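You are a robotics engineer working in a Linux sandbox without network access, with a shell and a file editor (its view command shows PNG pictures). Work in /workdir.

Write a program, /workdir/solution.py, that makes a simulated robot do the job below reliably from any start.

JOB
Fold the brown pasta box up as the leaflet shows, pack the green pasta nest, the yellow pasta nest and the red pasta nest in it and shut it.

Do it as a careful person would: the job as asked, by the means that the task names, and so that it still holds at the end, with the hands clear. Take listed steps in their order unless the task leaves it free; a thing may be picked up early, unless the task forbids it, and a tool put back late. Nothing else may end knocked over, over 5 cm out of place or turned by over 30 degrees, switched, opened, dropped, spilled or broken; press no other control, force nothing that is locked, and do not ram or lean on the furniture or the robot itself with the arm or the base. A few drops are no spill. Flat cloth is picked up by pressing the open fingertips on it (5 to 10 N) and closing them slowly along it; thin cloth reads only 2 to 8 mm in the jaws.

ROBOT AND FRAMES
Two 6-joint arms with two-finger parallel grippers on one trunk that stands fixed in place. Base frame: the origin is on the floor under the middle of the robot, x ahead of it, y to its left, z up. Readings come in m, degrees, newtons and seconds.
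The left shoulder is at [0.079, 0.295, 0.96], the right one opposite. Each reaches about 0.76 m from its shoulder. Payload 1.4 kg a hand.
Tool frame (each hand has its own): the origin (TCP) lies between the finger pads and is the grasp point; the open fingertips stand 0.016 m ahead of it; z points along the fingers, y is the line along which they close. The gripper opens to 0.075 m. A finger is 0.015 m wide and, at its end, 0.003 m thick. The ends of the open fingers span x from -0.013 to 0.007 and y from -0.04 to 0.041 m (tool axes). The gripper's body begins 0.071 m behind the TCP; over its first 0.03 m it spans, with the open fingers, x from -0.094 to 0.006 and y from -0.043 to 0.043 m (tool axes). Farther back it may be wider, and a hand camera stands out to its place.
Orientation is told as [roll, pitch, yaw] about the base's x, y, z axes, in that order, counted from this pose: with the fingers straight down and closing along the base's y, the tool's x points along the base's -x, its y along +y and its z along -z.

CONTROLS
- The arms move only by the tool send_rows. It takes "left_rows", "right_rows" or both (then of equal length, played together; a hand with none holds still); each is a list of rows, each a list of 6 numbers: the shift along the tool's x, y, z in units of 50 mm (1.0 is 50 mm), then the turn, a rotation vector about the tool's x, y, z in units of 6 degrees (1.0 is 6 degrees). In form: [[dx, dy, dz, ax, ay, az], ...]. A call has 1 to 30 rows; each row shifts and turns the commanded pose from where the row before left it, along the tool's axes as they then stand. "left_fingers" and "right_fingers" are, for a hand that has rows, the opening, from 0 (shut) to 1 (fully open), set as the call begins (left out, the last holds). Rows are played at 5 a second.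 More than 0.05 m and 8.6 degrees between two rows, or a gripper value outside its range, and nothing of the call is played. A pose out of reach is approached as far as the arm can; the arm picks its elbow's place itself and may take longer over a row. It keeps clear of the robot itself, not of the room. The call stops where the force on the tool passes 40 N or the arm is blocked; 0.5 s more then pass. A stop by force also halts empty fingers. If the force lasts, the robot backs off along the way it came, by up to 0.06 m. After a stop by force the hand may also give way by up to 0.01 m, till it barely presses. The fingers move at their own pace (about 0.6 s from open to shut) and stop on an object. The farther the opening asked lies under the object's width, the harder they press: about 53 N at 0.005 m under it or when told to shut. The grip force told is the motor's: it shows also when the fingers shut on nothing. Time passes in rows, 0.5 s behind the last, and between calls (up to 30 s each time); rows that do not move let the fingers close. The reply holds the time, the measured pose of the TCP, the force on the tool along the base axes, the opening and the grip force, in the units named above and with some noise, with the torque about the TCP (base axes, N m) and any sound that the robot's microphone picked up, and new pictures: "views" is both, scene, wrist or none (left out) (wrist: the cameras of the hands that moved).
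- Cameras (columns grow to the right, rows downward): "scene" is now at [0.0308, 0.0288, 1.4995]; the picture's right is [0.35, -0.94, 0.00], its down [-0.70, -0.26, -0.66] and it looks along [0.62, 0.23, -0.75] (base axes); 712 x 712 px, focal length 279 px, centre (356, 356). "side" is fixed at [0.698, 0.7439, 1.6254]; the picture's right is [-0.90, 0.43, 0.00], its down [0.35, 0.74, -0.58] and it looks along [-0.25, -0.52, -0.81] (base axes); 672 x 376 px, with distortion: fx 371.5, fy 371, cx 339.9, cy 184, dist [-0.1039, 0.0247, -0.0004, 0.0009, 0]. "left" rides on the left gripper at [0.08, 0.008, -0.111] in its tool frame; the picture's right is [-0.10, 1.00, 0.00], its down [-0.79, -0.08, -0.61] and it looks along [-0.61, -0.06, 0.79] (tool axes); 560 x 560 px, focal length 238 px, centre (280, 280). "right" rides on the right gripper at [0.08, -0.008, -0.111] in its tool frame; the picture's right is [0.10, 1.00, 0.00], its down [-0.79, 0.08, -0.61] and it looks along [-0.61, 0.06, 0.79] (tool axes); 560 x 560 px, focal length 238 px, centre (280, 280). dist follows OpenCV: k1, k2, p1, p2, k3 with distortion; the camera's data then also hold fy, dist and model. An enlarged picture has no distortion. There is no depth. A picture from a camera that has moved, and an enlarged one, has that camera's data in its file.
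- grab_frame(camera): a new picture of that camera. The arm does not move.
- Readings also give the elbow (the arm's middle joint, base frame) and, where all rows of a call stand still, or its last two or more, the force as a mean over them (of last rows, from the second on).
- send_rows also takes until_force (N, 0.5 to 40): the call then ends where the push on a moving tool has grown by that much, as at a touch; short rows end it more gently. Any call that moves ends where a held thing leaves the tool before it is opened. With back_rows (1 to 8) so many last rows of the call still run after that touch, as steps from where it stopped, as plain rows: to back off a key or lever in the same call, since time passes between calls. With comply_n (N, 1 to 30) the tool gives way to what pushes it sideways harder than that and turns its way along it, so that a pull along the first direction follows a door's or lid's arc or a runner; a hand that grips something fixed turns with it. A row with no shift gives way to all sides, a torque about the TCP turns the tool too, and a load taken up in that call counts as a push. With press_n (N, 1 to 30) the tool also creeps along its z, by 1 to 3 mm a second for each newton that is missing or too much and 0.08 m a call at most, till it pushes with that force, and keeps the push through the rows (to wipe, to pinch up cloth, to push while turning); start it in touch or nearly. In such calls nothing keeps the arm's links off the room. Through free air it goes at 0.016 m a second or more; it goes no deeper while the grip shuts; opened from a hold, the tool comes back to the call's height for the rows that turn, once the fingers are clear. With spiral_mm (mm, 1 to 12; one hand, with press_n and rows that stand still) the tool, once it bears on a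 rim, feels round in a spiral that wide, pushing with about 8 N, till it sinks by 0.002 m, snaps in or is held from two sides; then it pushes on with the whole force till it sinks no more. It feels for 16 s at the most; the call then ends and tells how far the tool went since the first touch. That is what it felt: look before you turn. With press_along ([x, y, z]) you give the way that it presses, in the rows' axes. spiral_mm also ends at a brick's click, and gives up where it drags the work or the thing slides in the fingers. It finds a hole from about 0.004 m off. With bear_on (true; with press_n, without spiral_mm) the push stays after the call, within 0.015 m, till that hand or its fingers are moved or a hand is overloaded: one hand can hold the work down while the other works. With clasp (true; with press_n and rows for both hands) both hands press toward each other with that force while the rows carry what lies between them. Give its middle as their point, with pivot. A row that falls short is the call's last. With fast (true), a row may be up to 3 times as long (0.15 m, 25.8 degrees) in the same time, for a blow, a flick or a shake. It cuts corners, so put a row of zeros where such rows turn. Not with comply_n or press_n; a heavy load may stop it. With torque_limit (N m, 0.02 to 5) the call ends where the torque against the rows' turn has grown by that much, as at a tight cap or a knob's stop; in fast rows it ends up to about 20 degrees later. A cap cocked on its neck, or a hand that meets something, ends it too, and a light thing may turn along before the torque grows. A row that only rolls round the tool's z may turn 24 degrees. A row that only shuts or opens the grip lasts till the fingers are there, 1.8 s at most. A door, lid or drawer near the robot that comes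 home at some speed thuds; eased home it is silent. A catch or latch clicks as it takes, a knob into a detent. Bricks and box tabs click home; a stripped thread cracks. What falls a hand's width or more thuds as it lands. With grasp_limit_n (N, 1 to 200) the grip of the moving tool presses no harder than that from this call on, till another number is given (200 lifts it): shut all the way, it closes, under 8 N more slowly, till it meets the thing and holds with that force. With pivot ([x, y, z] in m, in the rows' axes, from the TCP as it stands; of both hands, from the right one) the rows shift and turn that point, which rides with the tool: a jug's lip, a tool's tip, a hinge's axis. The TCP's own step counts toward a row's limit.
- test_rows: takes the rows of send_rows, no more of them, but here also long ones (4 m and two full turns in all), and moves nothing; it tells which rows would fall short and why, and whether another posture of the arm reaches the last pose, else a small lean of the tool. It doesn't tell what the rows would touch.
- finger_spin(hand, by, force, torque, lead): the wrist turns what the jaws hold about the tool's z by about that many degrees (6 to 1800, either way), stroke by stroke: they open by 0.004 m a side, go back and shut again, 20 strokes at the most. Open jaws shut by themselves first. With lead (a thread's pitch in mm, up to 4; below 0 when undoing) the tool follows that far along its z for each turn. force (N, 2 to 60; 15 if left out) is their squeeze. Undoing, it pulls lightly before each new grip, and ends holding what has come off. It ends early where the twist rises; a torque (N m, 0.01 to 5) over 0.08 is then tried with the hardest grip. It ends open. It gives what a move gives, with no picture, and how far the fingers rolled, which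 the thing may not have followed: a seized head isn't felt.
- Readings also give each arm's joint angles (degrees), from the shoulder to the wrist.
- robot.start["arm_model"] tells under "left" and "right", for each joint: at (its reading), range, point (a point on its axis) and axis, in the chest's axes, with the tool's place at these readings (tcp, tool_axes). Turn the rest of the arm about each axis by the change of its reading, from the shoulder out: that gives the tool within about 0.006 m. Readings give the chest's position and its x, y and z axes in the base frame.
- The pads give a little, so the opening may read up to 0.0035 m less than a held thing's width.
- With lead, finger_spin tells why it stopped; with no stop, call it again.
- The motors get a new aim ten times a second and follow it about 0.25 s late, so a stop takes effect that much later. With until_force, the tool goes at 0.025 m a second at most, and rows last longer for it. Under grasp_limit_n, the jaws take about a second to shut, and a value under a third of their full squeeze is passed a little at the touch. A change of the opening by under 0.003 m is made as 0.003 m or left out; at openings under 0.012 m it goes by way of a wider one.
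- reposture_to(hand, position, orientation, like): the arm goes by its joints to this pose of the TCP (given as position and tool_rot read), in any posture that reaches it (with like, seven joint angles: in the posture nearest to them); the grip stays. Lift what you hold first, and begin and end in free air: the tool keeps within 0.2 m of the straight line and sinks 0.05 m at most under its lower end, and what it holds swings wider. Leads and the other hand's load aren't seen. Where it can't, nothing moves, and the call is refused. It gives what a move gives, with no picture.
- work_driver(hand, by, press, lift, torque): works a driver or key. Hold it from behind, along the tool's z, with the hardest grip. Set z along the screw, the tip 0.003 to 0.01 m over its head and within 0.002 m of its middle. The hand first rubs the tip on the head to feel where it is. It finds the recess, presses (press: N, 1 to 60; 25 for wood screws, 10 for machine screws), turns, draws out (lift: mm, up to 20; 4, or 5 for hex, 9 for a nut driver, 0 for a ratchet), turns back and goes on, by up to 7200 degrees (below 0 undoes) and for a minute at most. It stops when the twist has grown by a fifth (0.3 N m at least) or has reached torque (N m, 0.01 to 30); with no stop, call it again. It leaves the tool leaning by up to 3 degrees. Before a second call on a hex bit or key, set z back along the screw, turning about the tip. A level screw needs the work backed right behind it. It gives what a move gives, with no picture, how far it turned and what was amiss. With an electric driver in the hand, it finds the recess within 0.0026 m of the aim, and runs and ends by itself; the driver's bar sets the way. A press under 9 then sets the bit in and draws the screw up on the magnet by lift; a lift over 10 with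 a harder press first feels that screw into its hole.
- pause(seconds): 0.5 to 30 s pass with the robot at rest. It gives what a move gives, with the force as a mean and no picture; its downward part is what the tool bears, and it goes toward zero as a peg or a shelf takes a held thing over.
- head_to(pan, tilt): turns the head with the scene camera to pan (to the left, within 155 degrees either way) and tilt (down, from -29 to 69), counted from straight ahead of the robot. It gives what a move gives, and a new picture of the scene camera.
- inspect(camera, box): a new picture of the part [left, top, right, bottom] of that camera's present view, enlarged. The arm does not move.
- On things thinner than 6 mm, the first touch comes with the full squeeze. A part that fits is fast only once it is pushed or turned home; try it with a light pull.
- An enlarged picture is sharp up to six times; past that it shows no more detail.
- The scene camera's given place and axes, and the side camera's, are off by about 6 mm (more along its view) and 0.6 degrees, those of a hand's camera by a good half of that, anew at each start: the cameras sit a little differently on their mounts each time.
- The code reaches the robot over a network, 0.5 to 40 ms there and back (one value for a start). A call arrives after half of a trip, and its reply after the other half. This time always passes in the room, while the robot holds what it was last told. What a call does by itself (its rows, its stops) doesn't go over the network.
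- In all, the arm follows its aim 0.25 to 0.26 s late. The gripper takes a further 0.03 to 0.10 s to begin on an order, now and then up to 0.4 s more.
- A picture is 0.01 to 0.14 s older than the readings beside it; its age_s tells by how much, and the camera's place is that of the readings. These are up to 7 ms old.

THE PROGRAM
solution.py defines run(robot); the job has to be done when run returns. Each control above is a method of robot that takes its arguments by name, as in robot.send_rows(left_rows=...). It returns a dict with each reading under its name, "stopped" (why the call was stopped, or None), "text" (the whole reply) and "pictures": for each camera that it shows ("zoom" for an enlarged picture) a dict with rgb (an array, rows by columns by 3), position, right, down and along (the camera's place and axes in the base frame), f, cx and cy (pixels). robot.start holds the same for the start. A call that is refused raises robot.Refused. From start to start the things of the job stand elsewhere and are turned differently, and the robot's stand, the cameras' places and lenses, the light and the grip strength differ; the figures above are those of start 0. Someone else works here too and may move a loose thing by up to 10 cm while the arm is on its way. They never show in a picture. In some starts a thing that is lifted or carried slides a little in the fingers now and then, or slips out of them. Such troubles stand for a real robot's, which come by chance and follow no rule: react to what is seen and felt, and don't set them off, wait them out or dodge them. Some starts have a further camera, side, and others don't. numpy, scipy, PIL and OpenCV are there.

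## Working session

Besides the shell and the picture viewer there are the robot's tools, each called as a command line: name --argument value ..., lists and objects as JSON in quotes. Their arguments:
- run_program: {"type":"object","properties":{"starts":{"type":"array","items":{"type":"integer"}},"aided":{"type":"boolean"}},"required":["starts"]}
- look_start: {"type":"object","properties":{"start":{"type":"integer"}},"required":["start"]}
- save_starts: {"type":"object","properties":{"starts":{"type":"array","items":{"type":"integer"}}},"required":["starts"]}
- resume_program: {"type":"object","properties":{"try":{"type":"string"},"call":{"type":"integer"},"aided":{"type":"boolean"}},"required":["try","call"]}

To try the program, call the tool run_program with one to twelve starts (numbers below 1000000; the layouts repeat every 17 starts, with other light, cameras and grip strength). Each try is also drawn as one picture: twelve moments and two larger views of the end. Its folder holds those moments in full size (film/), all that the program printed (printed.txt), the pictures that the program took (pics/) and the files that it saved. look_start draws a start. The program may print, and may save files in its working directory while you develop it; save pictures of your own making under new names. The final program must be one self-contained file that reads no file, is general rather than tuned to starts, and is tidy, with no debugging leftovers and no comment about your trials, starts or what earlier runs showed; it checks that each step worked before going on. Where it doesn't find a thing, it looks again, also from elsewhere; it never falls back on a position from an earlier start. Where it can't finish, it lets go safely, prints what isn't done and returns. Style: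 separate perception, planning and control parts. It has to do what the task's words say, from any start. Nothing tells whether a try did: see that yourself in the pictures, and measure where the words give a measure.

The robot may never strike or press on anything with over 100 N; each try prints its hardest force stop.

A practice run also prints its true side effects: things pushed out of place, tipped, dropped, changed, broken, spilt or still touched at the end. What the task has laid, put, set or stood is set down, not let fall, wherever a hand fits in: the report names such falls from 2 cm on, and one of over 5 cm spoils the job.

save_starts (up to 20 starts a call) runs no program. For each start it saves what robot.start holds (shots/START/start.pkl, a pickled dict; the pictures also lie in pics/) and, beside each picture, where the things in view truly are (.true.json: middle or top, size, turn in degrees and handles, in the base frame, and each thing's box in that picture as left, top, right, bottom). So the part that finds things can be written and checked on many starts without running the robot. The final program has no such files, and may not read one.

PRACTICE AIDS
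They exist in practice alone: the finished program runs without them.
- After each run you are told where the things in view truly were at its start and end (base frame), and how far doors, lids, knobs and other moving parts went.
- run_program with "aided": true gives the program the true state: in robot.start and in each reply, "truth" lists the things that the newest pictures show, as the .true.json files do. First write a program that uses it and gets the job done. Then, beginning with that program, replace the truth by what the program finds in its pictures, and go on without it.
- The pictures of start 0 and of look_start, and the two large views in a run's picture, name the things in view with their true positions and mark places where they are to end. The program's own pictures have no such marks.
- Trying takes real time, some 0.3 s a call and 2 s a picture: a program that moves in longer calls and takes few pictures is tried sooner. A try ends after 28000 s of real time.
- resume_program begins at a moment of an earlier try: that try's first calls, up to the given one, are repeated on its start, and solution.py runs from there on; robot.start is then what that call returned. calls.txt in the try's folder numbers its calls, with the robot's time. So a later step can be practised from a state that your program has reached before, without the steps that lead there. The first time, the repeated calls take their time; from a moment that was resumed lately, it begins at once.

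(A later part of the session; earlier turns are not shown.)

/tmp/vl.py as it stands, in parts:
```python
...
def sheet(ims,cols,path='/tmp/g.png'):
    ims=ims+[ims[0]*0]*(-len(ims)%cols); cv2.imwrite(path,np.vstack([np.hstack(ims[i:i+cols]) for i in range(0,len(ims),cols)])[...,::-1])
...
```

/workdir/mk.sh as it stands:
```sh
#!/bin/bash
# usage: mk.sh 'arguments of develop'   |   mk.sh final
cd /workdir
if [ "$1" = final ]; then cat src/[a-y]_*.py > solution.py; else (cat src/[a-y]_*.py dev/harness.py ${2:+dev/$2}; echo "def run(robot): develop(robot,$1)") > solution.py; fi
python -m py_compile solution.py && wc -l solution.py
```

View /tmp/ends.png

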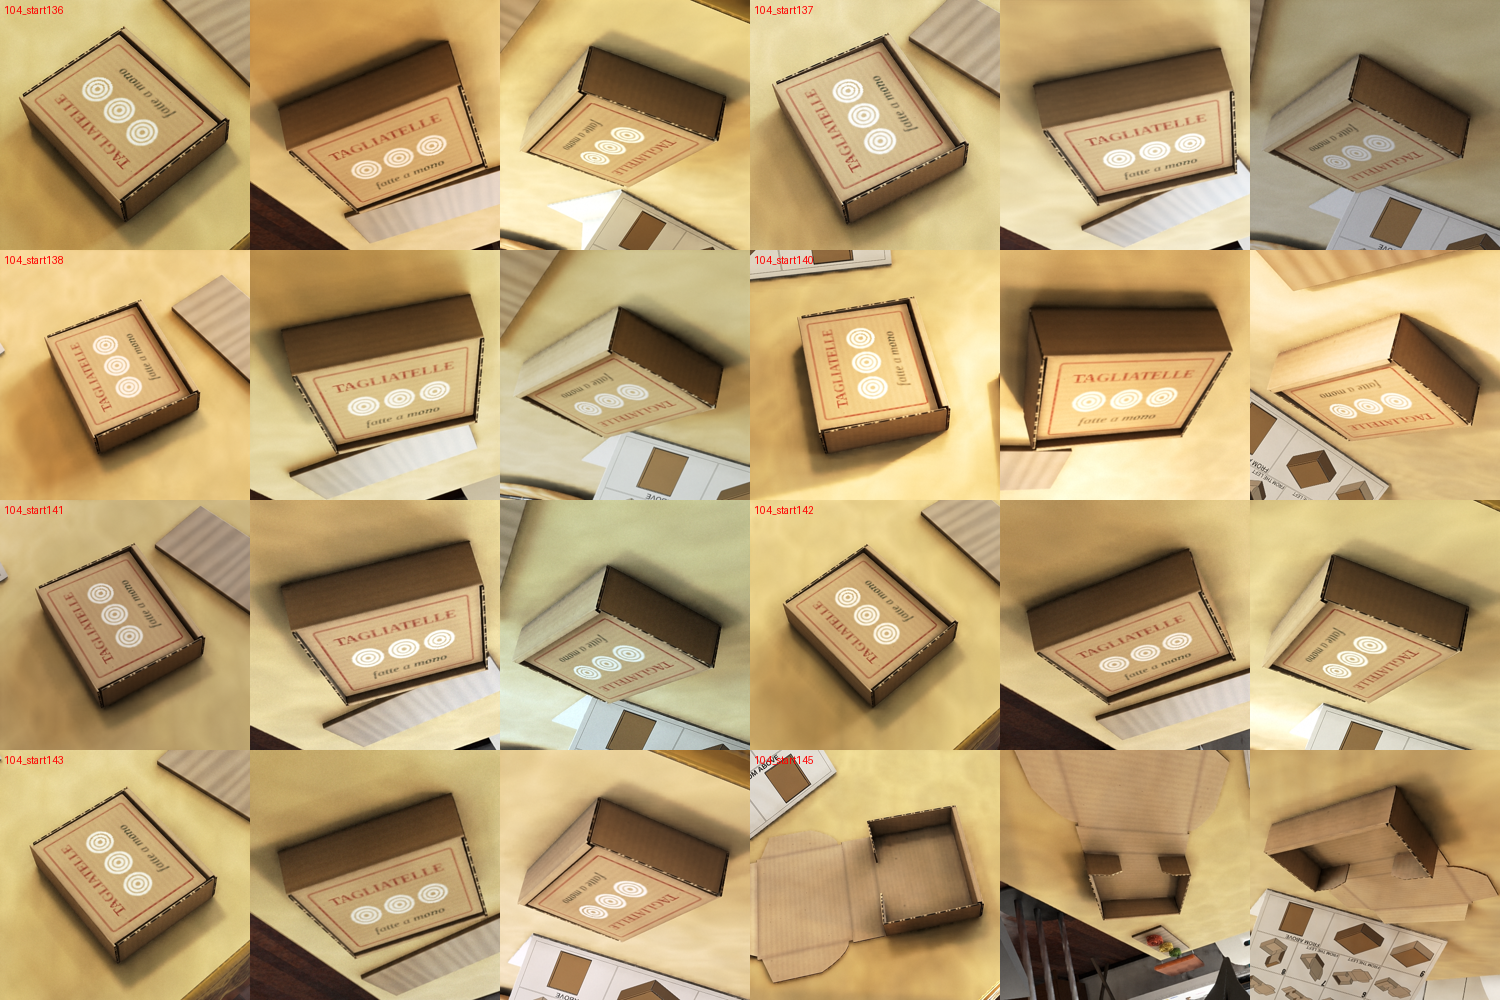

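View /workdir/runs/104_start145/film.png

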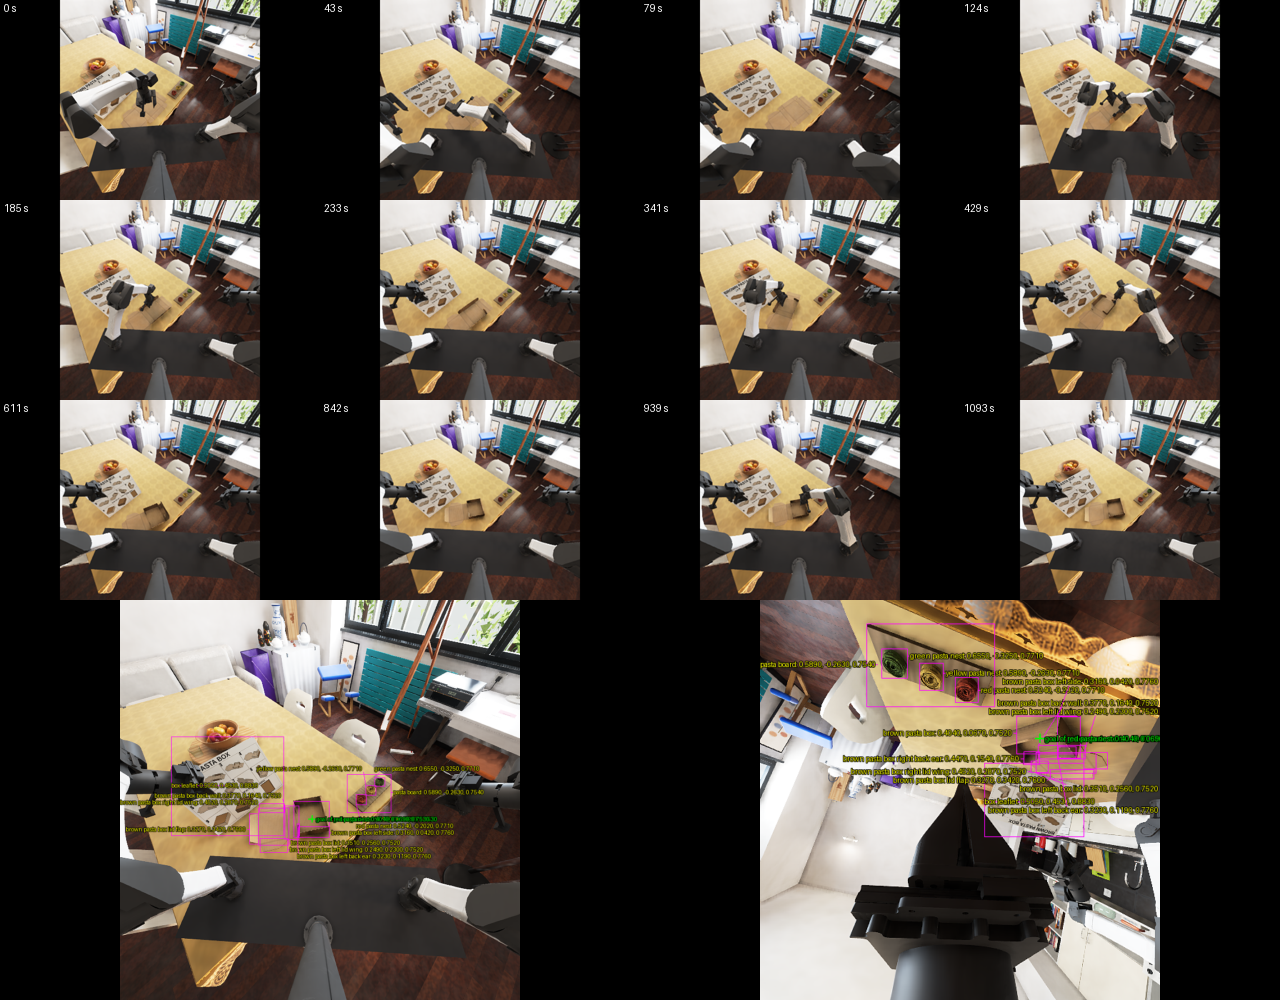

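```bash
cd /workdir && cat src/f_steps.py
```

```text
# ======================================================================================
# Planning: the steps of the leaflet
# ======================================================================================
# Each function gives the ways to hold the box, then the ways to make each stroke that is still needed.
# A flat panel is first nudged up by friction on its edge. Then its crease is broken, and at last set by folding it
# far past its place, for it keeps only a little over half of its fold.

SIDES = ['left side', 'right side']
FRONT = ['front wall', 'wall top', 'inner wall']
FRONT_EARS = ['left front ear', 'right front ear']
LID = ['back wall', 'lid', 'flap']
LOCKED = dict.fromkeys(SIDES + FRONT_EARS, 89) | dict(zip(FRONT, (90, 81, 98)))
CLOSED = dict(zip(FRONT, (90, 72, 108)))
SHUT = dict(zip(LID, (90, 90, 85)))
KEPT = 0.58
AJAR = 58
NUDGE_LEANS = {-14: 0, -10: 0.3, -5: 2.5}
BREAK_LEANS = {0: 0.4, 8: 0.1, 16: 0}
SET_LEANS = {0: 0.1, 8: 0, 16: 0}
ROLL_STANCES = list(itertools.product((-20, 0, 20), range(-36, 37, 9)))
CLOSING_GAPS = (53, 44, 35)
NEST_PLACES = [(-46, -18), (46, -18), (0, 37)]


def bent(box, names, rows):
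    return [box.folded(dict(zip(names, row))) for row in np.reshape(rows, (len(rows), -1))]


def edge_points(name, spread):
    panel = PANELS[name]
    edge = panel.crease + panel.outward * panel.length
    return [(*(edge + panel.axis * along)[:2], abs(along) / 120) for along in (-spread, 0, spread)]


def stiff_crease_strokes(box, name, top, depth):
    """The strokes that fold a side or a wing to top."""
    now, lever, points, touched = box.angles[name], PANELS[name].length - 1, edge_points(name, 22), family(name)
    strokes = []
    if now < 10:
        angles = np.array([0, 0, 4, 8, 13, 18, 24, 30])
        lifts = np.r_[-6, (40 + 9 * angles[1:]) / lever]
        strokes.append(pushing(bent(box, [name], angles), name, points, 0, lifts, 17, NUDGE_LEANS, touched).meant('nudge', {name: 11}))
    if now < 33:
        angles = np.r_[max(now, 9), np.linspace(max(now, 9), 76, 7)]
        lifts = np.interp(angles - angles[0], [0, 19, 53, 67], [0, 390, 390, 280]) / lever
        inward = np.r_[0, np.interp(angles[1:], [10, 50, 76], [9.5, 6.5, 4])]
        strokes.append(pushing(bent(box, [name], angles), name, points, 5.5, lifts, inward, BREAK_LEANS, touched).meant('push', {name: 42}))
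    angles = np.linspace(max(now, 42) - 7, top, 8)
    lifts = np.interp(angles - angles[0], [15, 55, 105], [0, 130, 200]) / (lever - depth)
    last = pushing(bent(box, [name], angles), name, points, depth, lifts, 0, SET_LEANS, touched)
    return strokes + [last.meant('set', {name: max(now, KEPT * top - 2)})]


def weak_crease_strokes(box, name, points, top):
    """A nudge for the wall top or the flap, and a push that folds it to top, by the far edge of what hangs on it."""
    touched, now = family(name), max(box.angles[name], 11)
    nudge = pushing(bent(box, [name], [0, 0, 4, 9, 17, 27, 38, 49]), touched[-1], points, 0, [-6, 1, 1.2, 1.6, 2.5, 3.6, 4.5, 4.8],
                    [14, 14, 14, 14, 14, 13, 11, 9], NUDGE_LEANS, touched)
    push = pushing(bent(box, [name], np.r_[now, np.linspace(now, top, 7)]), touched[-1], points, 7, [0, 0, 2, 4, 4.5, 4, 3, 2.5],
                   [0, 4, 4, 3, 2, 0, 0, 0], BREAK_LEANS, touched)
    return nudge.meant('nudge', {name: 18}), push.meant('push', {name: 52})


def laying_hold(box, chain, name, top, spots, force):
    """Ways to lay a chain of panels flat, and hold it there while the named crease is folded to top."""
    boxes = bent(box, chain, np.outer([1, 0.5, 0], [box.angles[each] for each in chain]))
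    return pressing(boxes + [boxes[-1].folded({name: top})], chain[-1], spots, -force * Z)


def side_ways(box, name, top):
    way = PANELS[name].outward[0]
    spots = [(-way * x, y, abs(x - 10) / 150) for x in (-10, 20, 50) for y in (-45, 0, 45)]
    return pressing(bent(box, [name], [0, top]), 'base', spots, -20 * Z), *stiff_crease_strokes(box, name, top, 15)


def ear_ways(box, name, top):
    now, panel = box.angles[name], PANELS[name]
    way, end = np.sign(panel.crease[:2])
    upright, point = box.folded({panel.parent: 88}), (way * 100, end * 115)
    spots = [(x, y, 0) for x in (-45, 0, 45) for y in (-40, 0, 40)] + [(x, -end * y, 0.1) for x in (-45, 0, 45) for y in (110, 160)]
    strokes = []
    if now < 33:
        angles = np.r_[-22, np.linspace(0, 80, 7)]
        forces, slack = np.interp(angles, [0, 25, 60, 80], [0, 3, 3, 1]), np.interp(angles, [-22, 0, 40], [14, 9, 5])
        strokes.append(sweeping(bent(upright, [name], angles), name, point, 16, forces, slack).meant('push', {name: 40}))
    angles = np.linspace(max(now, 40) - 18, top, 10)
    forces = np.interp(angles - angles[0], [18, 53, 133], [0, 1, 2.5])
    strokes.append(sweeping(bent(upright, [name], angles), name, point, 19, forces, 10).meant('set', {name: KEPT * top}))
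    return pressing(bent(box, [name], [0, top]), 'base', spots, -12 * Z), *strokes


def top_ways(box):
    """The crease under the wall top is broken while the front wall is held flat, for the ears would give way to its stiffness."""
    flat = box.folded({'front wall': 0, 'wall top': box.angles['wall top'] + box.angles['inner wall'], 'inner wall': 0})
    nudge, push = weak_crease_strokes(flat, 'wall top', [(x, -181, 0.1) for x in (-48, 48)] + edge_points('inner wall', 18), 110)
    spots = [(x, y, (y + 96) / 60) for x in (-70, -14, 0, 14, 70) for y in (-87, -96)]
    return laying_hold(box, FRONT[:1], 'wall top', 110, spots, 19), *([nudge] if flat.angles['wall top'] < 4 else []), push


def front_ways(box):
    """The front wall is raised by the inner wall, which is held by its faces."""
    wall, top, inner = (box.angles[name] for name in FRONT)
    walls, slopes = np.linspace(wall, 88, 8), np.linspace(np.clip(wall + top + inner, 68, 100), 124, 8)
    boxes = bent(box, FRONT[:2], np.c_[walls, slopes - walls - inner])
    forces = np.array([shape.panel('front wall')[:3, 2] for shape in boxes]) * np.c_[[0, 3, 4.5, 4.5, 4.5, 4, 3, 2]]
    spots = [(x, y, abs(x) / 150 + max(y - 50, 0) / 150) for x in (-60, -30, 0, 30, 60) for y in (30, 50, 68)]
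    hoist = pinching(boxes, 'inner wall', CARD, 70, forces).meant('hoist', {'front wall': 46})
    return pressing(bent(box, FRONT[:1], [0, 90]), 'base', spots, -16 * Z), hoist


def prop_ways(box, name):
    """A side that has sagged as its ears were folded is stood upright again."""
    return None, lugging([box], name, CARD)


def roll_hold(box):
    spots = [(x, y, abs(x) / 150) for x in (-30, 0, 30) for y in (50, 100, 140)]
    return pressing(bent(box, FRONT, [(50, 0, 0), (90, 90, 0)]), 'base', spots, -14 * Z)


def roll_ways(box):
    """The inner wall is rolled over the ears and squeezed home.

    The finger begins near the wall top, where it raises the front wall, and then wipes along toward the inner wall's edge.
    """
    wall, top, inner = (box.angles[name] for name in FRONT)
    leaning = 4 * (wall + top + inner > 130)
    # front wall, wall top, inner wall, where on that the fingertip lies, and its force
    rows = np.array([(wall, top, inner, -140, leaning), ((wall + 86) / 2, top + 6, inner, -140, leaning),
                     (86, min(top + 16, 82 - inner), inner, -145, leaning), (87, 82 - inner, inner, -163, leaning),
                     (88, 80, 14, -165, 3), (88, 80, 24, -166, 5), (88, 80, 34, -167, 6), (88, 80, 45, -167, 6), (88, 80, 56, -167, 5)])
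    boxes = bent(box, FRONT, rows[:, :3])
    path = np.array([place(shape.panel('inner wall'), (0, point, -1)) for shape, point in zip(boxes, rows[:, 3])])
    path[0] -= 38 * max(cosd(wall + top + inner), 0) * box.frame[:3, 1]
    return roll_hold(box), rolling(boxes, path, -np.outer(rows[:, 4], Z), FRONT, ROLL_STANCES).meant('roll', LOCKED)


def closing_ways(box):
    """A wall that has sprung open is pushed upright by the rear finger. Then the leading one turns the inner wall down."""
    wall, top, inner = (box.angles[name] for name in FRONT)
    raised = bent(box, FRONT[:1], np.linspace(wall, 89, 3))
    edges = [place(inverse(box.frame) @ shape.panel('front wall'), (0, -124.5, 0))[1:] for shape in raised]
    # the rear fingertip's place (y, z), the fingers' lean, and their opening
    rows = np.array([(y + 1, z - 6, 30, ROLL_GAP) for y, z in edges] + [(-78.5, 42, 30, gap) for gap in CLOSING_GAPS] +
                    [(-78.5, z, lean, CLOSING_GAPS[-1]) for z, lean in ((42, 15), (40, 0), (32, 0), (24, 0))])
    spans = (rows[:, 3] + ROLL_GAP) / 2 + 2.5
    path = place(box.frame, np.c_[np.zeros(len(rows)), rows[:, 0] + spans * cosd(rows[:, 2]), rows[:, 1] + spans * sind(rows[:, 2])])
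    boxes = raised + raised[-1:] * (len(rows) - 5) + bent(box, FRONT, [(88, 70, 55), (88, 70, 68)])
    forces = np.outer([0, 3, 5, 5, 5, 5, 4.5, 4, 3, 2], box.frame[:3, 1])
    closing = rolling(boxes, path, forces, FRONT + FRONT_EARS, ROLL_STANCES, rows[:, 2])
    return roll_hold(box), closing.meant('close', LOCKED)


def seating_ways(box):
    """Where the inner wall hangs down inside but its tabs stand on the base, it is squeezed while the wall top is pressed down."""
    path = place(box.frame, [(0, -45, 28), (0, -38, CARD), (0, -42, WALL + 30)])
    stances = [(end * x, end * tilt) for end in (-1, 1) for x in (25, 43) for tilt in (18, 27, 36)]
    squeeze = rolling([box] * 3, path, 0, FRONT + FRONT_EARS + ['base'], stances).meant('squeeze', LOCKED)
    squeeze.ranks = range(len(stances))
    spots = [(end * x, -127.8, abs(x - 60) / 100) for end in (-1, 1) for x in (50, 65, 80)]
    return pressing([box], 'wall top', spots, -18 * Z, FRONT + FRONT_EARS + SIDES), squeeze


def wing_ways(box, name, top):
    way = PANELS[name].outward[0]
    spots = [(-way * x, y, abs(x - 10) / 150) for x in (-10, 20, 50) for y in (160, 195, 230)]
    return laying_hold(box, LID[:2], name, top, spots, 20), *stiff_crease_strokes(box.folded({'back wall': 0, 'lid': 0}), name, top, 10)


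def flap_ways(box, top):
    """The flap is nudged if it is flat, and else folded to top."""
    nudge, push = weak_crease_strokes(box.folded({'back wall': 0, 'lid': 0}), 'flap', edge_points('flap', 35), top)
    spots = [(x, y, abs(x) / 150 + (205 - y) / 200) for x in (-35, 0, 35) for y in (160, 180, 205)]
    return laying_hold(box, LID[:2], 'flap', 100, spots, 18), nudge if box.angles['flap'] < 11 else push


def base_hold(box):
    spots = [(x, y, abs(x) / 150) for x in (-60, -30, 0, 30, 60) for y in (-40, -25)]
    return pressing([box, box.folded({'back wall': 88, 'lid': 27})], 'base', spots, -16 * Z)


def back_ways(box, manner):
    """The back wall is raised, with the lid, by a finger under the flap's edge."""
    wall, lid, flap = (box.angles[name] for name in LID)
    # back wall, lid, how much more the flap bends, and the fingers' lean
    if flap < 35:
        rows = [(5, 3, 2, 33), (11, 8, 4, 37), (19, 15, 6, 40), (28, 24, 8, 41), (38, 32, 8, 41), (50, 32, 8, 40), (62, 30, 8, 38),
                (75, 28, 8, 35), (88, 26, 8, 32)]
    else:
        rows = [(12, 4, 5, 36), (24, 6, 5, 41), (36, 8, 5, 41), (48, 10, 5, 41), (59, 12, 5, 40), (70, 14, 5, 38), (80, 17, 5, 35),
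                (90, 22, 5, 32)]
    rows = np.array([(wall, lid, 0, 30)] + [row for row in rows if row[0] + row[1] > wall + lid + 5]) + [0, 0, flap, 0]
    boxes, path, forces = bent(box, LID, rows[:, :3]), [], []
    for shape, lean in zip(boxes, rows[:, 3]):
        frame, fingers = inverse(box.frame) @ shape.panel('flap'), np.array([0, -sind(lean), -cosd(lean)])
        path.append((place(frame, (0, 308.5, 0)) + 9 * (fingers if fingers @ frame[:3, 2] < 0 else -frame[:3, 1]))[1:])
        forces.append(0.6 * unit([-path[-1][1], path[-1][0] - 76.5]))
    forces = np.array(forces)
    forces[:3, 0] -= np.array([1, 0.8, 0.4]) * (2.5 if flap < 35 else 1)
    lift = tracing(boxes, path, rows[:, 3], forces, -1, family('back wall'), (-30, 0, 30))
    return base_hold(box), lift.meant(manner, zip(LID, (40, 6)))


def lay_ways(box):
    spots = [(x, y, abs(x) / 100 + (y - 170) / 200) for x in (-30, 0, 30) for y in (170, 190, 220)]
    shapes = np.outer(np.linspace(1, 0, 5), [box.angles[name] for name in LID[:2]])
    return base_hold(box), pressing(bent(box, LID[:2], shapes), 'lid', spots, -4 * Z).meant('lay', zip(LID, (3, 3)))


def free_places(box):
    """The nests' places that are not taken, shifted away from nests that stand too near."""
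    spots = np.transpose(grid(range(-52, 53, 2), range(-30, 42)))
    room = cdist(spots, [*box.nests.values(), (0, 999)]).min(1) - 2 * NEST_RADIUS
    for wanted in NEST_PLACES:
        away = np.linalg.norm(spots - wanted, axis=1)
        best = np.argmin(away + 3 * np.maximum(13 - room, 0) + 999 * (away > 25))
        if room[best] > 2:
            yield place(box.frame, (*spots[best], CARD))


def packing_ways(box, foot):
    """The free place that is farthest from the robot is filled first, so that the hand need not reach over a nest."""
    free = list(free_places(box))
    if not free:
        raise Trouble('no place is left in the box')
    ends = [(*end, 1.2 * rank) for rank, end in enumerate(sorted(free, key=lambda end: -np.hypot(*end[:2])))]
    return None, carrying(box, foot, ends).meant('carry')


def fetching_ways(box, foot, depots):
    """A nest that is too remote to be gripped well is raked nearer."""
    return None, raking(box, foot, depots(foot, box) or [(*foot - X, np.inf)]).meant('slide')


def flap_edge(box):
    return place(box.panel('flap'), (0, 308.5, 0))


def on_lid(wall, lid, along, force, lean):
    """A step of the lid's push: its shape, the leading fingertip's place and force (y, z), and the fingers' lean."""
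    frame = Box(np.eye(4)).folded({'back wall': wall, 'lid': lid}).panel('lid')
    return wall, lid, *place(frame, (PANELS['lid'].crease[1] + along) * Y)[1:], *force * frame[1:3, 2], lean


def on_wall(wall, lid, force):
    """A step in which the trailing fingertip pushes the back wall, and the leading one keeps off the lid."""
    frame, lean = Box(np.eye(4)).folded({'back wall': wall}).panel('back wall'), min(137 - wall, 80)
    return wall, lid, *(place(frame, 118 * Y)[1:] + (FULL_GAP + 2) * np.array([-cosd(lean), sind(lean)])), *force * frame[1:3, 2], lean


def lid_push(box):
    """The leading finger of the open hand lays the lid over, and the other one comes to stand behind the back wall.

    A lid that is folded already would jam its wings on the ears, unless that other finger stands the wall up first.
    """
    wall, lid, flap = (box.angles[name] for name in LID)
    closing = [on_lid(90, *row) for row in ((AJAR, 65, 4.5, 38), (60, 65, 5, 37), (64, 64, 5.5, 36), (68, 62, 6, 35), (74, 61, 11, 35),
                                            (80, 60, 16, 34), (86, 60, 12, 31), (90, 60, 10, 28))]
    if lid > 28:
        first = on_lid(wall - 2, lid - 4, 70, 0, 80)
        rows = [first] + [on_wall(angle, lid, min((angle - 48) / 7, 5)) for angle in np.linspace(max(wall + 5, 57), 90, 6)] + closing
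    else:
        rows = [on_lid(*row) for row in ((wall - 4, lid - 3, 100, 0, 50), (56, 8, 90, 1, 46), (70, 10, 80, 1.5, 42), (82, 13, 72, 2, 40),
                                         (90, 20, 68, 3, 38), (90, 34, 66, 4, 38), (90, 46, 66, 5, 38))] + closing
    rows = np.array(rows)
    boxes = [shape.folded({'flap': max(flap, 100 * (shape.angles['lid'] > 62))}) for shape in bent(box, LID[:2], rows[:, :2])]
    push = tracing(boxes, rows[:, 2:4], rows[:, 6], rows[:, 4:6], -1, family('back wall'), spins=(-90, 90))
    leading = np.sign(push.tools[:, 0, :3, 1] @ -box.frame[:3, 1])[:, None] * FULL_GAP / 2 * Y
    push.tools, push.spots, push.gap = push.tools @ pose(-leading)[:, None], push.spots + leading, FULL_GAP
    return push.meant('shut', SHUT)


def shutting_ways(box):
    """One hand lays the lid over. The other backs the front wall, and then tucks the flap in behind it.

    Its fingers take the flap's edge upright, and lean more and more so that their thick part keeps off the lid.
    """
    back = tracing(bent(box, LID[:2], [(90, 30), (90, 45), (90, AJAR)]), [(-79, 35)] * 3, [0] * 3, [(3, 0)] * 3, 1, FRONT,
                   extras={8: 0.2, 16: 0.1, 24: 0, 32: 0, 40: 0.1}, spins=range(-135, 136, 45))
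    flap = box.angles['flap']
    # lid, flap, the fingers' force and lean, and how far they reach past the flap's edge
    rows = np.array([(AJAR, flap, 0, 0, 12), (AJAR, max(flap, 66), 1, 0, 12), (AJAR, max(flap, 80), 2, 5, 12), (AJAR, 94, 2.5, 12, 11),
                     (60, 102, 2.5, 18, 10), (64, 104, 3, 22, 8), (68, 104, 3, 24, 6)])
    boxes, leans = bent(box.folded({'back wall': 90}), LID[1:], rows[:, :2]), rows[:, 3]
    edges = place(inverse(box.frame), np.array([flap_edge(shape) for shape in boxes]))[:, 1:]
    tuck = tracing(boxes, edges + rows[:, 4:] * np.c_[sind(leans), -cosd(leans)], leans, rows[:, 2:3] * [1, 0], 1, FRONT + LID,
                   extras={-5: 0.6, 0: 0, 5: 0.1, 10: 0.5}, spins=(-100, -90, -80, 80, 90, 100), floor=WALL + 8)
    return lid_push(box), back, tuck


def pressing_home_ways(box):
    """A lid whose flap has gone in part way only needs a press."""
    spots = [(x, y, abs(x) / 100 + abs(y - 215) / 100) for x in (-30, 0, 30) for y in (195, 215, 235)]
    return None, pressing([box, box.folded(SHUT)], 'lid', spots, -14 * Z).meant('slide')


def handles(box):
    """The standing walls by which the box can be held, and how thick they are."""
    return {name: CARD for name in SIDES if box.angles[name] > 60} | ({'front wall': 9.2} if box.angles['inner wall'] > 75 else {})


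def moving_ways(boxes):
    """Ways to bring the box along a path: by a standing wall, or else with a finger on the blank."""
    spots = [(x, y, np.hypot(x, y - 50) / 100) for x in (-30, 0, 30) for y in (20, 50, 80)]
    force = -6 * Z + 3.5 * unit(boxes[-1].frame[:3, 3] - boxes[0].frame[:3, 3])
    return [lugging(boxes, *wall) for wall in handles(boxes[0]).items()] or [pressing(boxes, 'base', spots, force).meant('slide')]
```

```bash
cd /workdir && cat dev/harness.py; cat dev/looks_sheet.py; ls runs/104_start145/pics | tail -80 | tr '\n' ' '
```

```text
# ---------------------------------------------------------------- development harness
import pickle,time,traceback,os
np.set_printoptions(precision=1, suppress=True, linewidth=170)
_log=open('log.txt','w')
def log(*a): print(*a,file=_log,flush=True)
SHORT={'left side':'L','right side':'R','left front ear':'lf','right front ear':'rf','left back ear':'lb','right back ear':'rb','front wall':'F','wall top':'T','inner wall':'I','back wall':'B','lid':'D','flap':'P','left wing':'lw','right wing':'rw'}
TRUE={'lid flap':'flap','left lid wing':'left wing','right lid wing':'right wing'}
def mem(): import resource; return resource.getrusage(resource.RUSAGE_SELF).ru_maxrss//1024
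def yaw(f): return np.degrees(np.arctan2(f[1,0],f[0,0]))
def fmt(v,k=0): return ','.join(f'{x:.{k}f}' for x in v)
def show(a): return ' '.join(f'{k}={a[n]:.0f}' for n,k in SHORT.items() if abs(a.get(n,0))>0.5)
class Dev:
    truth=False; fresh=[]; calls=0; angles={}; frame=None; tilt=0; nests={}; map=np.eye(4); looks=[]; job=None; step=0; t=0; spots={}; said=''; trace=[]; tag=None
class Proxy:
    def __init__(s,robot): s.last=''; s.r=robot; s.start=robot.start; s.Refused=robot.Refused; s.note(robot.start)
    def note(s,r):
        Dev.t=r.get('t',Dev.t)
        if 'truth' in r: Dev.fresh=Dev.fresh*(s.last=='inspect')+[TRUE.get(t['name'][16:],t['name'][16:]) for t in r['truth']]
        for t in r.get('truth',[]):
            n=t['name'][16:]; n=TRUE.get(n,n)
            if t['name']=='brown pasta box': Dev.frame=pose([t['centre'][0]*1000,t['centre'][1]*1000,750],turn(Z,t['yaw'])); Dev.tilt=t['tilt']
            elif t['name'].startswith('brown pasta box') and n in PANELS: Dev.angles[n]=t['now']
            elif t['name'].endswith('pasta nest'): Dev.nests[t['name'].split()[0]]=np.r_[np.array(t['centre'])*1000-12*Z,t['tilt']]
    def __getattr__(s,name):
        def call(**k):
            Dev.calls+=1; r=getattr(s.r,name)(**k); s.note(r); s.last=name
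            for l in r['text'].split('\n'):
                if 'heard' in l or 'out of reach' in l: log('   !!',l[:120] if 'heard' in l else l[:300],len(k.get('left_rows',k.get('right_rows',[]))))
            if r.get('stopped'): log('   STOP',Dev.calls,str(r['stopped'])[:90])
            return r
        return call
def true_box(box): return box if Dev.frame is None else Box(Dev.map@Dev.frame,dict(Dev.angles),box.nests)
def wrap(cls,name):
    def deco(f):
        old=getattr(cls,name); setattr(cls,name,lambda s,*a,**k:f(s,lambda:old(s,*a,**k),*a,**k))
    return deco
@wrap(Rig,'play')
def _(s,old,paths,pace=STEADY,gaps=None,**k):
    ok=old()
    if pace<FAST and s.box is not None:
        b=true_box(s.box); out=[]
        for h in paths:
            spot=Dev.spots.get(h,TIP*Z); out.append(f"{h[0]} {fmt(place(inverse(b.frame)@s.tool(h),spot))} F{fmt(b.frame[:3,:3].T@s.push(h,spot))} R{np.linalg.norm(s.reply[h+'_contact_force']):.0f}"+(f" g{s.gap(h):.0f}" if s.gap(h)>1.5 else ''))
        Dev.trace.append(dict(call=Dev.calls,tag=Dev.tag,frame=b.frame,angles=dict(Dev.angles),**{h:(s.read(h),s.aims[h],s.reply[h+'_contact_force'],s.reply[h+'_torque'],Dev.spots.get(h)) for h in paths}))
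        now=show(Dev.angles).split()+([f'@{fmt(b.frame[:2,3])},{yaw(b.frame):.0f}']+[f'tilt{Dev.tilt}']*(Dev.tilt>0) if Dev.frame is not None else [])
        log('     .',Dev.calls,' | '.join(out),'||',' '.join(x for x in now if x not in Dev.said)); Dev.said=now
    return ok
for _n in ('_lift','_hoist','_push','_roll','_close','_squeeze','_lay','_lug','_carry','_slide','_shut'):
    @wrap(Hands,_n)
    def _(s,old,k,*a,**kw):
        Dev.spots[k.hand]=k.spot; log('    ',k.manner); return old()
@wrap(Hands,'perform')
def _(s,old,plan,**k):
    for k in plan[::-1]: Dev.spots[k.hand]=k.spot
    d=lambda k:f"{k.manner}:{k.hand[0]}{k.cost:.1f} z({fmt((s.box.frame[:3,:3].T@k.tools[0,:3,2])*100)})x({fmt((s.box.frame[:3,:3].T@k.tools[0,:3,0])*10)})"
    log('  PLAN',' '.join(map(d,plan)),*([fmt(plan[0].boxes[-1].frame[:2,3]),round(yaw(plan[0].boxes[-1].frame))] if plan[0].manner in('lug','slide') else []))
    try: return old()
    except Mishap as e: log('  MISHAP',e); raise
@wrap(Rig,'resync')
def _(s,old):
    a=set(s.astray); lag=lambda:[fmt(np.degrees(s.read(h)-s.aims[h]),1) for h in sorted(a)]; b=lag(); t=Dev.t; old()
    if a: log('  resync',b,'>',lag(),s.astray,f'{Dev.t-t:.1f}s')
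@wrap(Hands,'withdraw')
def _(s,old): log('  withdraw'); old()
def record(kind,view,*a): Dev.looks.append((kind,Dev.calls-2*(kind=='box'),view.frame,view.f,view.centre,np.packbits(view.open),*a))
@wrap(Eyes,'zoom')
def _(s,old,*a): Dev.view=old(); return Dev.view
@wrap(Eyes,'from_hand')
def _(s,old,*a): Dev.view=old(); return Dev.view
@wrap(Eyes,'watch')
def _(s,old,hand,box):
    v=old(); raw=s.rig.arms[hand].eye(s.rig.read(hand),s.rig.aims[hand]); d=place(v.frame@inverse(raw),box.frame[:3,3])-box.frame[:3,3]
    Dev.side.append((hand,Dev.calls,raw,v.f,v.centre,np.packbits(v.open))); Dev.note+=f' {hand[0]}{np.linalg.norm(d):.0f}/{agreement(v,box)[0]:.2f}'; return v
@wrap(Eyes,'find_box')
def _(s,old,box,worked,usual):
    t=time.process_time(); Dev.side=[]; Dev.note=''
    try: found,q=old()
    except Trouble:
        if not Dev.truth: raise
        found,q=box,0.3; log('  LOST')
    tb=true_box(found); stale={n:found.angles[n] for n in SHORT if n not in Dev.fresh}; tb=tb.folded(stale); pack=lambda b:(b.frame,b.angles,b.nests); record('box',Dev.view,pack(box),worked,pack(tb),pack(found),Dev.side[-2:])
    e=inverse(tb.frame)@found.frame; bad={n:found.angles[n]-tb.angles[n] for n in SHORT if abs(found.angles[n]-tb.angles[n])>2.5}
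    log(f'  LOOK #{Dev.calls} t={Dev.t:.0f} q={q:.2f}{Dev.note} @{fmt(found.frame[:2,3])},{yaw(found.frame):.0f} err {fmt(e[:2,3],1)},{yaw(e):.1f} [{show(bad)}] cpu {time.process_time()-t:.0f}:',show(tb.angles),*(['stale',*map(SHORT.get,stale)] if 0<len(stale)<14 else []))
    if Dev.truth=='big':
        fix={n:tb.angles[n] for n,v in bad.items() if abs(v)>15 and n not in FRONT[1:]}; far=np.linalg.norm(e[:2,3])>5 or abs(yaw(e))>3
        if fix or far: log('  REPAIR',show(fix),far); found=tb if far or 'front wall' in fix else found.folded(fix)
    elif Dev.truth: found=tb if np.linalg.norm(e[:2,3])>4 or abs(yaw(e))>2 else tb.at(found.frame)
    return found,q
@wrap(Job,'check_box')
def _(s,old):
    try: old()
    finally: log(f'    check {agreement(Dev.view,s.box)[0]:.2f}/{s.quality:.2f}')
@wrap(Eyes,'find_lid')
def _(s,old,hand,box):
    f=old(); v=Dev.view; tb=true_box(box); pack=lambda b:(b.frame,b.angles,b.nests); record('lid',v,pack(box),pack(tb),pack(f))
    e=lambda b:fmt(place(inverse(box.frame),flap_edge(b))[1:]); log(f'    lid plan {e(box)} seen {e(f)} true {e(tb)} q={agreement(v,f,family("lid"))[0]:.2f}'); return f
@wrap(Job,'check_nest')
def _(s,old,colour,hand):
    try: old(); log('    nest off',find_nests(Dev.view,s.loose[colour]+0.7*NEST_HEIGHT*Z,70)[colour]-s.loose[colour])
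    finally: record('nest',Dev.view,colour,s.loose[colour],{c:place(Dev.map,p[:3]) for c,p in Dev.nests.items()})
@wrap(Job,'look_for_nests')
def _(s,old):
    if Dev.step==0 and Dev.frame is not None: Dev.map=s.box.frame@inverse(Dev.frame)
    old(); all_=s.loose|{c:place(s.box.frame,(*p,CARD)) for c,p in s.box.nests.items()}
    log(f'  NESTS #{Dev.calls}',*[f"{c} {fmt(s.box.nests.get(c,p))}"+(f" err {fmt(p-place(Dev.map,Dev.nests[c][:3]))}"+(f" tilt{Dev.nests[c][3]}" if Dev.nests[c][3] else '') if c in Dev.nests else '')+';' for c,p in all_.items()])
    checkpoint(s)
@wrap(Job,'look')
def _(s,old,*a): old(); checkpoint(s)
def plain(b): return dict(vars(b))
def checkpoint(j):
    h=j.hands; os.makedirs('ck',exist_ok=True)
    pickle.dump(dict(step=Dev.step,map=Dev.map,arms={n:(a.offsets,a.shift,a.mount) for n,a in h.arms.items()},start=Dev.start,aims=h.aims,clicks=h.clicks,box=(h.box.frame,h.box.angles,h.box.nests),
        skews=j.eyes.skews,astray=h.astray,eyes=(j.eyes.error,{k:(v if k!='rgb' else np.zeros(v.shape[:2]+(0,),'u1')) for k,v in j.eyes.picture.items()}),table=(j.table.height,plain(j.table.top),[plain(b) for b in j.table.tall],[plain(b) for b in j.table.low]),
        job={k:v for k,v in vars(j).items() if k not in('hands','eyes','table')}),open(f'ck/{Dev.calls}.pkl','wb'))
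    pickle.dump(Dev.looks,open('looks.pkl','wb'))
def make(cls,d): o=cls.__new__(cls); vars(o).update(d); return o
def restore(p,path):
    c=pickle.load(open(path,'rb')); now=p.start; Dev.start=c['start']; p.start=Dev.start|{'pictures':{h:v|{'rgb':np.zeros((560,560,0),'u1')} for h,v in Dev.start['pictures'].items()}}; j=Job(p); h=j.hands; h.reply=now
    for n,a in h.arms.items(): a.offsets,a.shift,a.mount=c['arms'][n]
    h.aims,h.clicks,h.box=c['aims'],c['clicks'],Box(*c['box']); j.eyes.error,j.eyes.picture=c['eyes']; j.eyes.skews=c.get('skews',j.eyes.skews); h.astray=c.get('astray',set(HANDS)); vars(j).update(c['job'])
    t=c['table']; j.table=make(Table,dict(height=t[0],top=make(Block,t[1]),tall=[make(Block,b) for b in t[2]],low=[make(Block,b) for b in t[3]])); h.planner=Planner(h.arms,j.table); j.mind_nests()
    Dev.map,Dev.step,Dev.calls=c['map'],c['step'],int(os.path.basename(path)[:-4])
    if 'left_position' not in now: h.reply=p.pause(seconds=0.5)
    return j
def develop(robot,truth=True,resume=None,first=None,last=99,extra=None,only=range(99)):
    Dev.truth=truth; p=Proxy(robot)
    if isinstance(resume,str) and not resume.startswith('/'):
        def off(r):
            run,call=r.split(':'); ls=open(f'/workdir/runs/{run}/calls.txt').read().split('\n'); return min(abs(float(l.split()[1])-robot.start['t']) for l in ls if l.split()[:1]==[call]) if 't' in robot.start else 0
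        run,call=min(resume.split(),key=off).split(':'); resume=f'/workdir/runs/{run}/ck/{call}.pkl'; log('resume',resume,robot.start.get('t'),list(robot.start)[:6])
    if resume: j=restore(p,resume)
    else:
        Dev.start={k:v for k,v in robot.start.items() if k not in('pictures','truth')}|{'pictures':{h:{k:v for k,v in robot.start['pictures'][h].items() if k!='rgb'} for h in HANDS}}; j=Job(p); j.hands.astray=set(HANDS)
    Dev.job=j
    try:
        for i,(name,step) in enumerate(j.steps()):
            if (Dev.step if first is None else first)<=i<=last and i in only:
                Dev.step=i; log(f'== {i} {name} t={Dev.t:.0f} mem={mem()}'); step()
        if extra: extra(j)
        log('DONE',f't={Dev.t:.0f} cpu={time.process_time():.0f} mem={mem()}')
    except (Trouble,Mishap) as e: log('TROUBLE',e); j.let_go()
    except Exception: log('CRASH',traceback.format_exc()[-900:])
    pickle.dump(Dev.trace,open('trace.pkl','wb'))
    pickle.dump(Dev.looks,open('looks.pkl','wb'))
import sys,glob,json,os
from PIL import Image,ImageDraw
run=sys.argv[1]; first=int(sys.argv[2]); last=int(sys.argv[3]); S=int(sys.argv[4]) if len(sys.argv)>4 else 260
fs=sorted(glob.glob(f'/workdir/runs/{run}/pics/*_zoom.png'))
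fs=[f for f in fs if first<=int(os.path.basename(f)[:3])<=last]
n=len(fs); cols=8
im=Image.new('RGB',(cols*S,((n+cols-1)//cols)*S))
d=ImageDraw.Draw(im)
for i,f in enumerate(fs):
    im.paste(Image.open(f).convert('RGB').resize((S,S)),((i%cols)*S,(i//cols)*S))
    d.text(((i%cols)*S+2,(i//cols)*S+2),os.path.basename(f)[:3],fill='red')
im.save('/tmp/sheet.png')
401_zoom.json 401_zoom.png 410_zoom.json 410_zoom.png 411_zoom.json 411_zoom.png 412_zoom.json 412_zoom.png 415_zoom.json 415_zoom.png 422_zoom.json 422_zoom.png 423_zoom.json 423_zoom.png 424_zoom.json 424_zoom.png 426_zoom.json 426_zoom.png 436_zoom.json 436_zoom.png 437_zoom.json 437_zoom.png 438_zoom.json 438_zoom.png 440_zoom.json 440_zoom.png 449_zoom.json 449_zoom.png 450_zoom.json 450_zoom.png 451_zoom.json 451_zoom.png 462_zoom.json 462_zoom.png 463_zoom.json 463_zoom.png 464_zoom.json 464_zoom.png 472_zoom.json 472_zoom.png 473_zoom.json 473_zoom.png 474_zoom.json 474_zoom.png 477_zoom.json 477_zoom.png 486_zoom.json 486_zoom.png 487_zoom.json 487_zoom.png 488_zoom.json 488_zoom.png 490_zoom.json 490_zoom.png 500_zoom.json 500_zoom.png 501_zoom.json 501_zoom.png 502_zoom.json 502_zoom.png 512_zoom.json 512_zoom.png 513_zoom.json 513_zoom.png 514_zoom.json 514_zoom.png 523_zoom.json 523_zoom.png 524_zoom.json 524_zoom.png 525_zoom.json 525_zoom.png 527_zoom.json 527_zoom.png 536_zoom.json 536_zoom.png 537_zoom.json 537_zoom.png 538_zoom.json 538_zoom.png 
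```

```bash
cd /workdir && python dev/looks_sheet.py 104_start145 330 440 240 && python - <<'E'
from PIL import Image
print(Image.open('/tmp/sheet.png').size)
E
sed -n 296,340p runs/104_start145/calls.txt | tr '\n' ';'
```

```text
(1920, 960)
296 663.5 s send_rows;297 664.9 s send_rows;298 665.8 s send_rows;299 666.7 s send_rows;300 667.7 s send_rows;301 668.6 s send_rows;302 670.4 s send_rows;303 671.4 s send_rows;304 672.3 s send_rows;305 673.2 s send_rows;306 674.2 s send_rows;307 675.0 s send_rows;308 676.5 s send_rows;309 679.0 s send_rows;310 681.0 s send_rows;311 682.8 s send_rows;312 684.1 s send_rows;313 686.7 s send_rows;314 688.8 s send_rows;315 690.2 s send_rows;316 691.9 s send_rows;317 693.1 s send_rows;318 694.0 s send_rows;319 698.1 s send_rows;320 698.2 s inspect;321 698.7 s inspect;322 699.1 s inspect;323 703.2 s send_rows;324 703.2 s inspect;325 704.8 s send_rows;326 709.1 s send_rows;327 710.6 s send_rows;328 712.0 s send_rows;329 713.4 s send_rows;330 716.3 s send_rows;331 716.4 s inspect;332 717.0 s inspect;333 717.4 s inspect;334 723.0 s send_rows;335 723.1 s inspect;336 726.1 s send_rows;337 729.3 s send_rows;338 730.9 s send_rows;339 732.8 s send_rows;340 734.4 s send_rows;
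```

View /tmp/sheet.png

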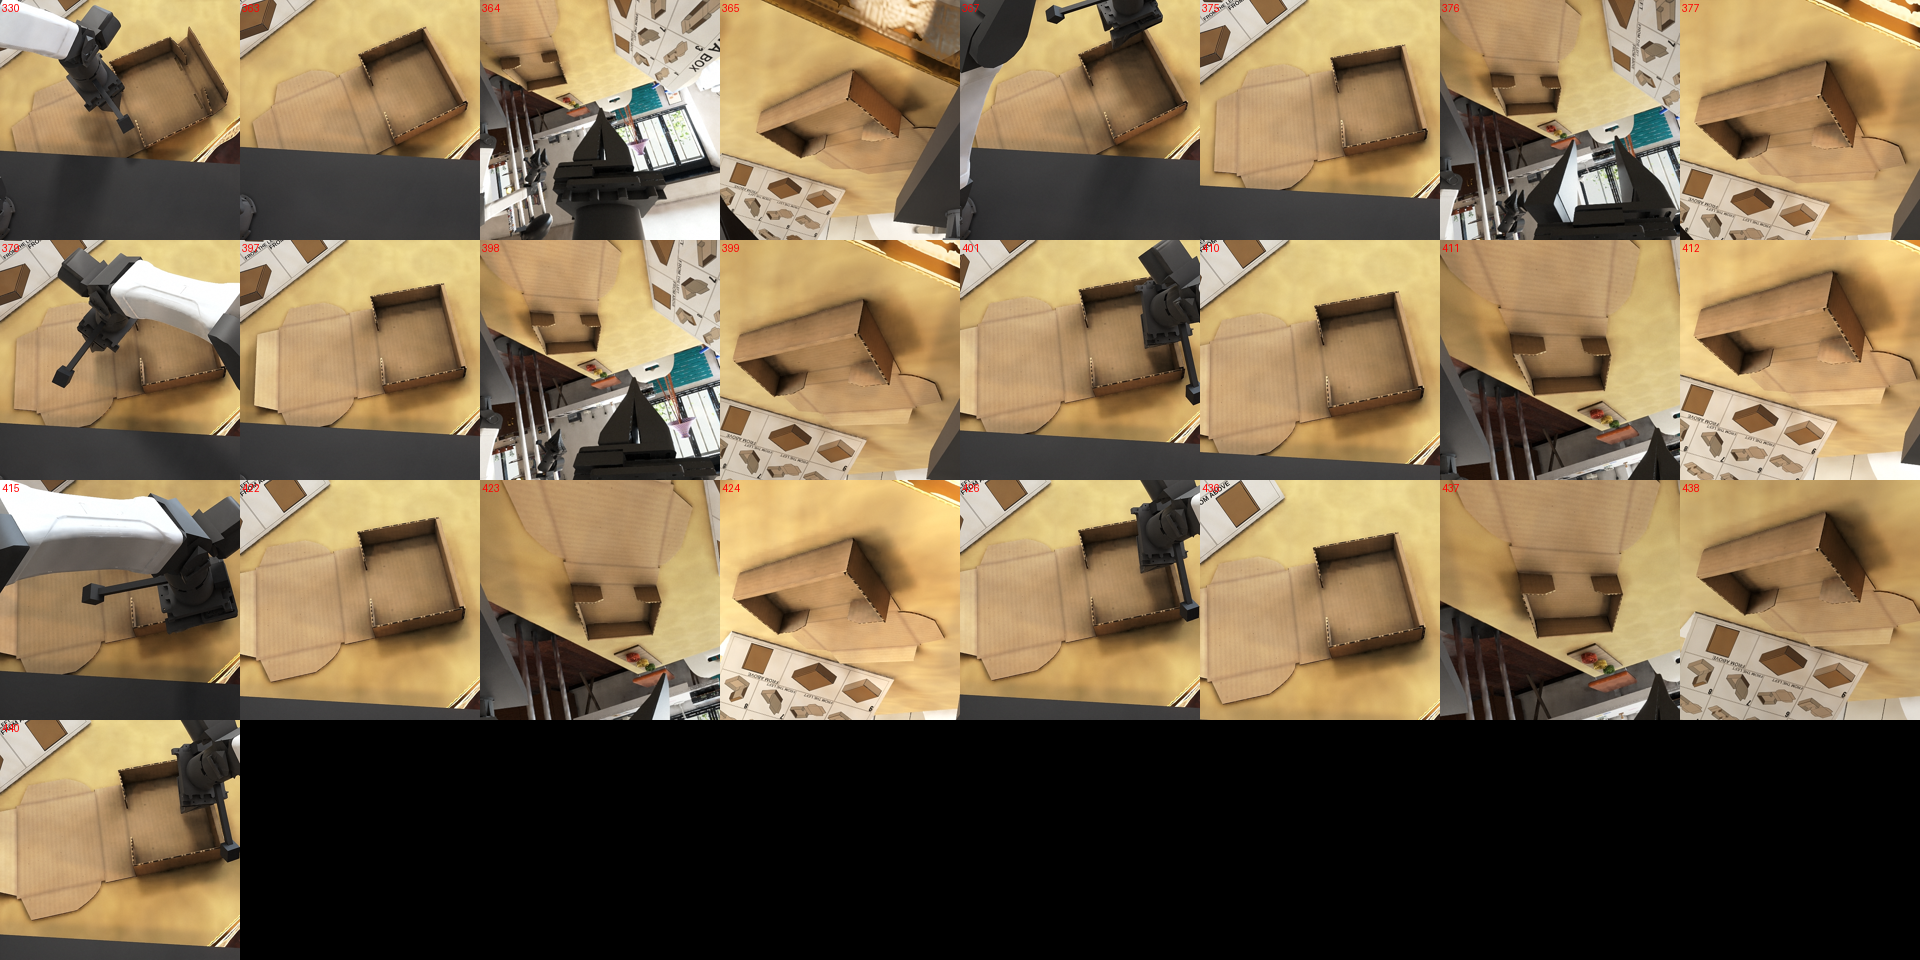

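```bash
cd /workdir && ./mk.sh 'truth=False,last=8'
```

```text
2680 solution.py
```

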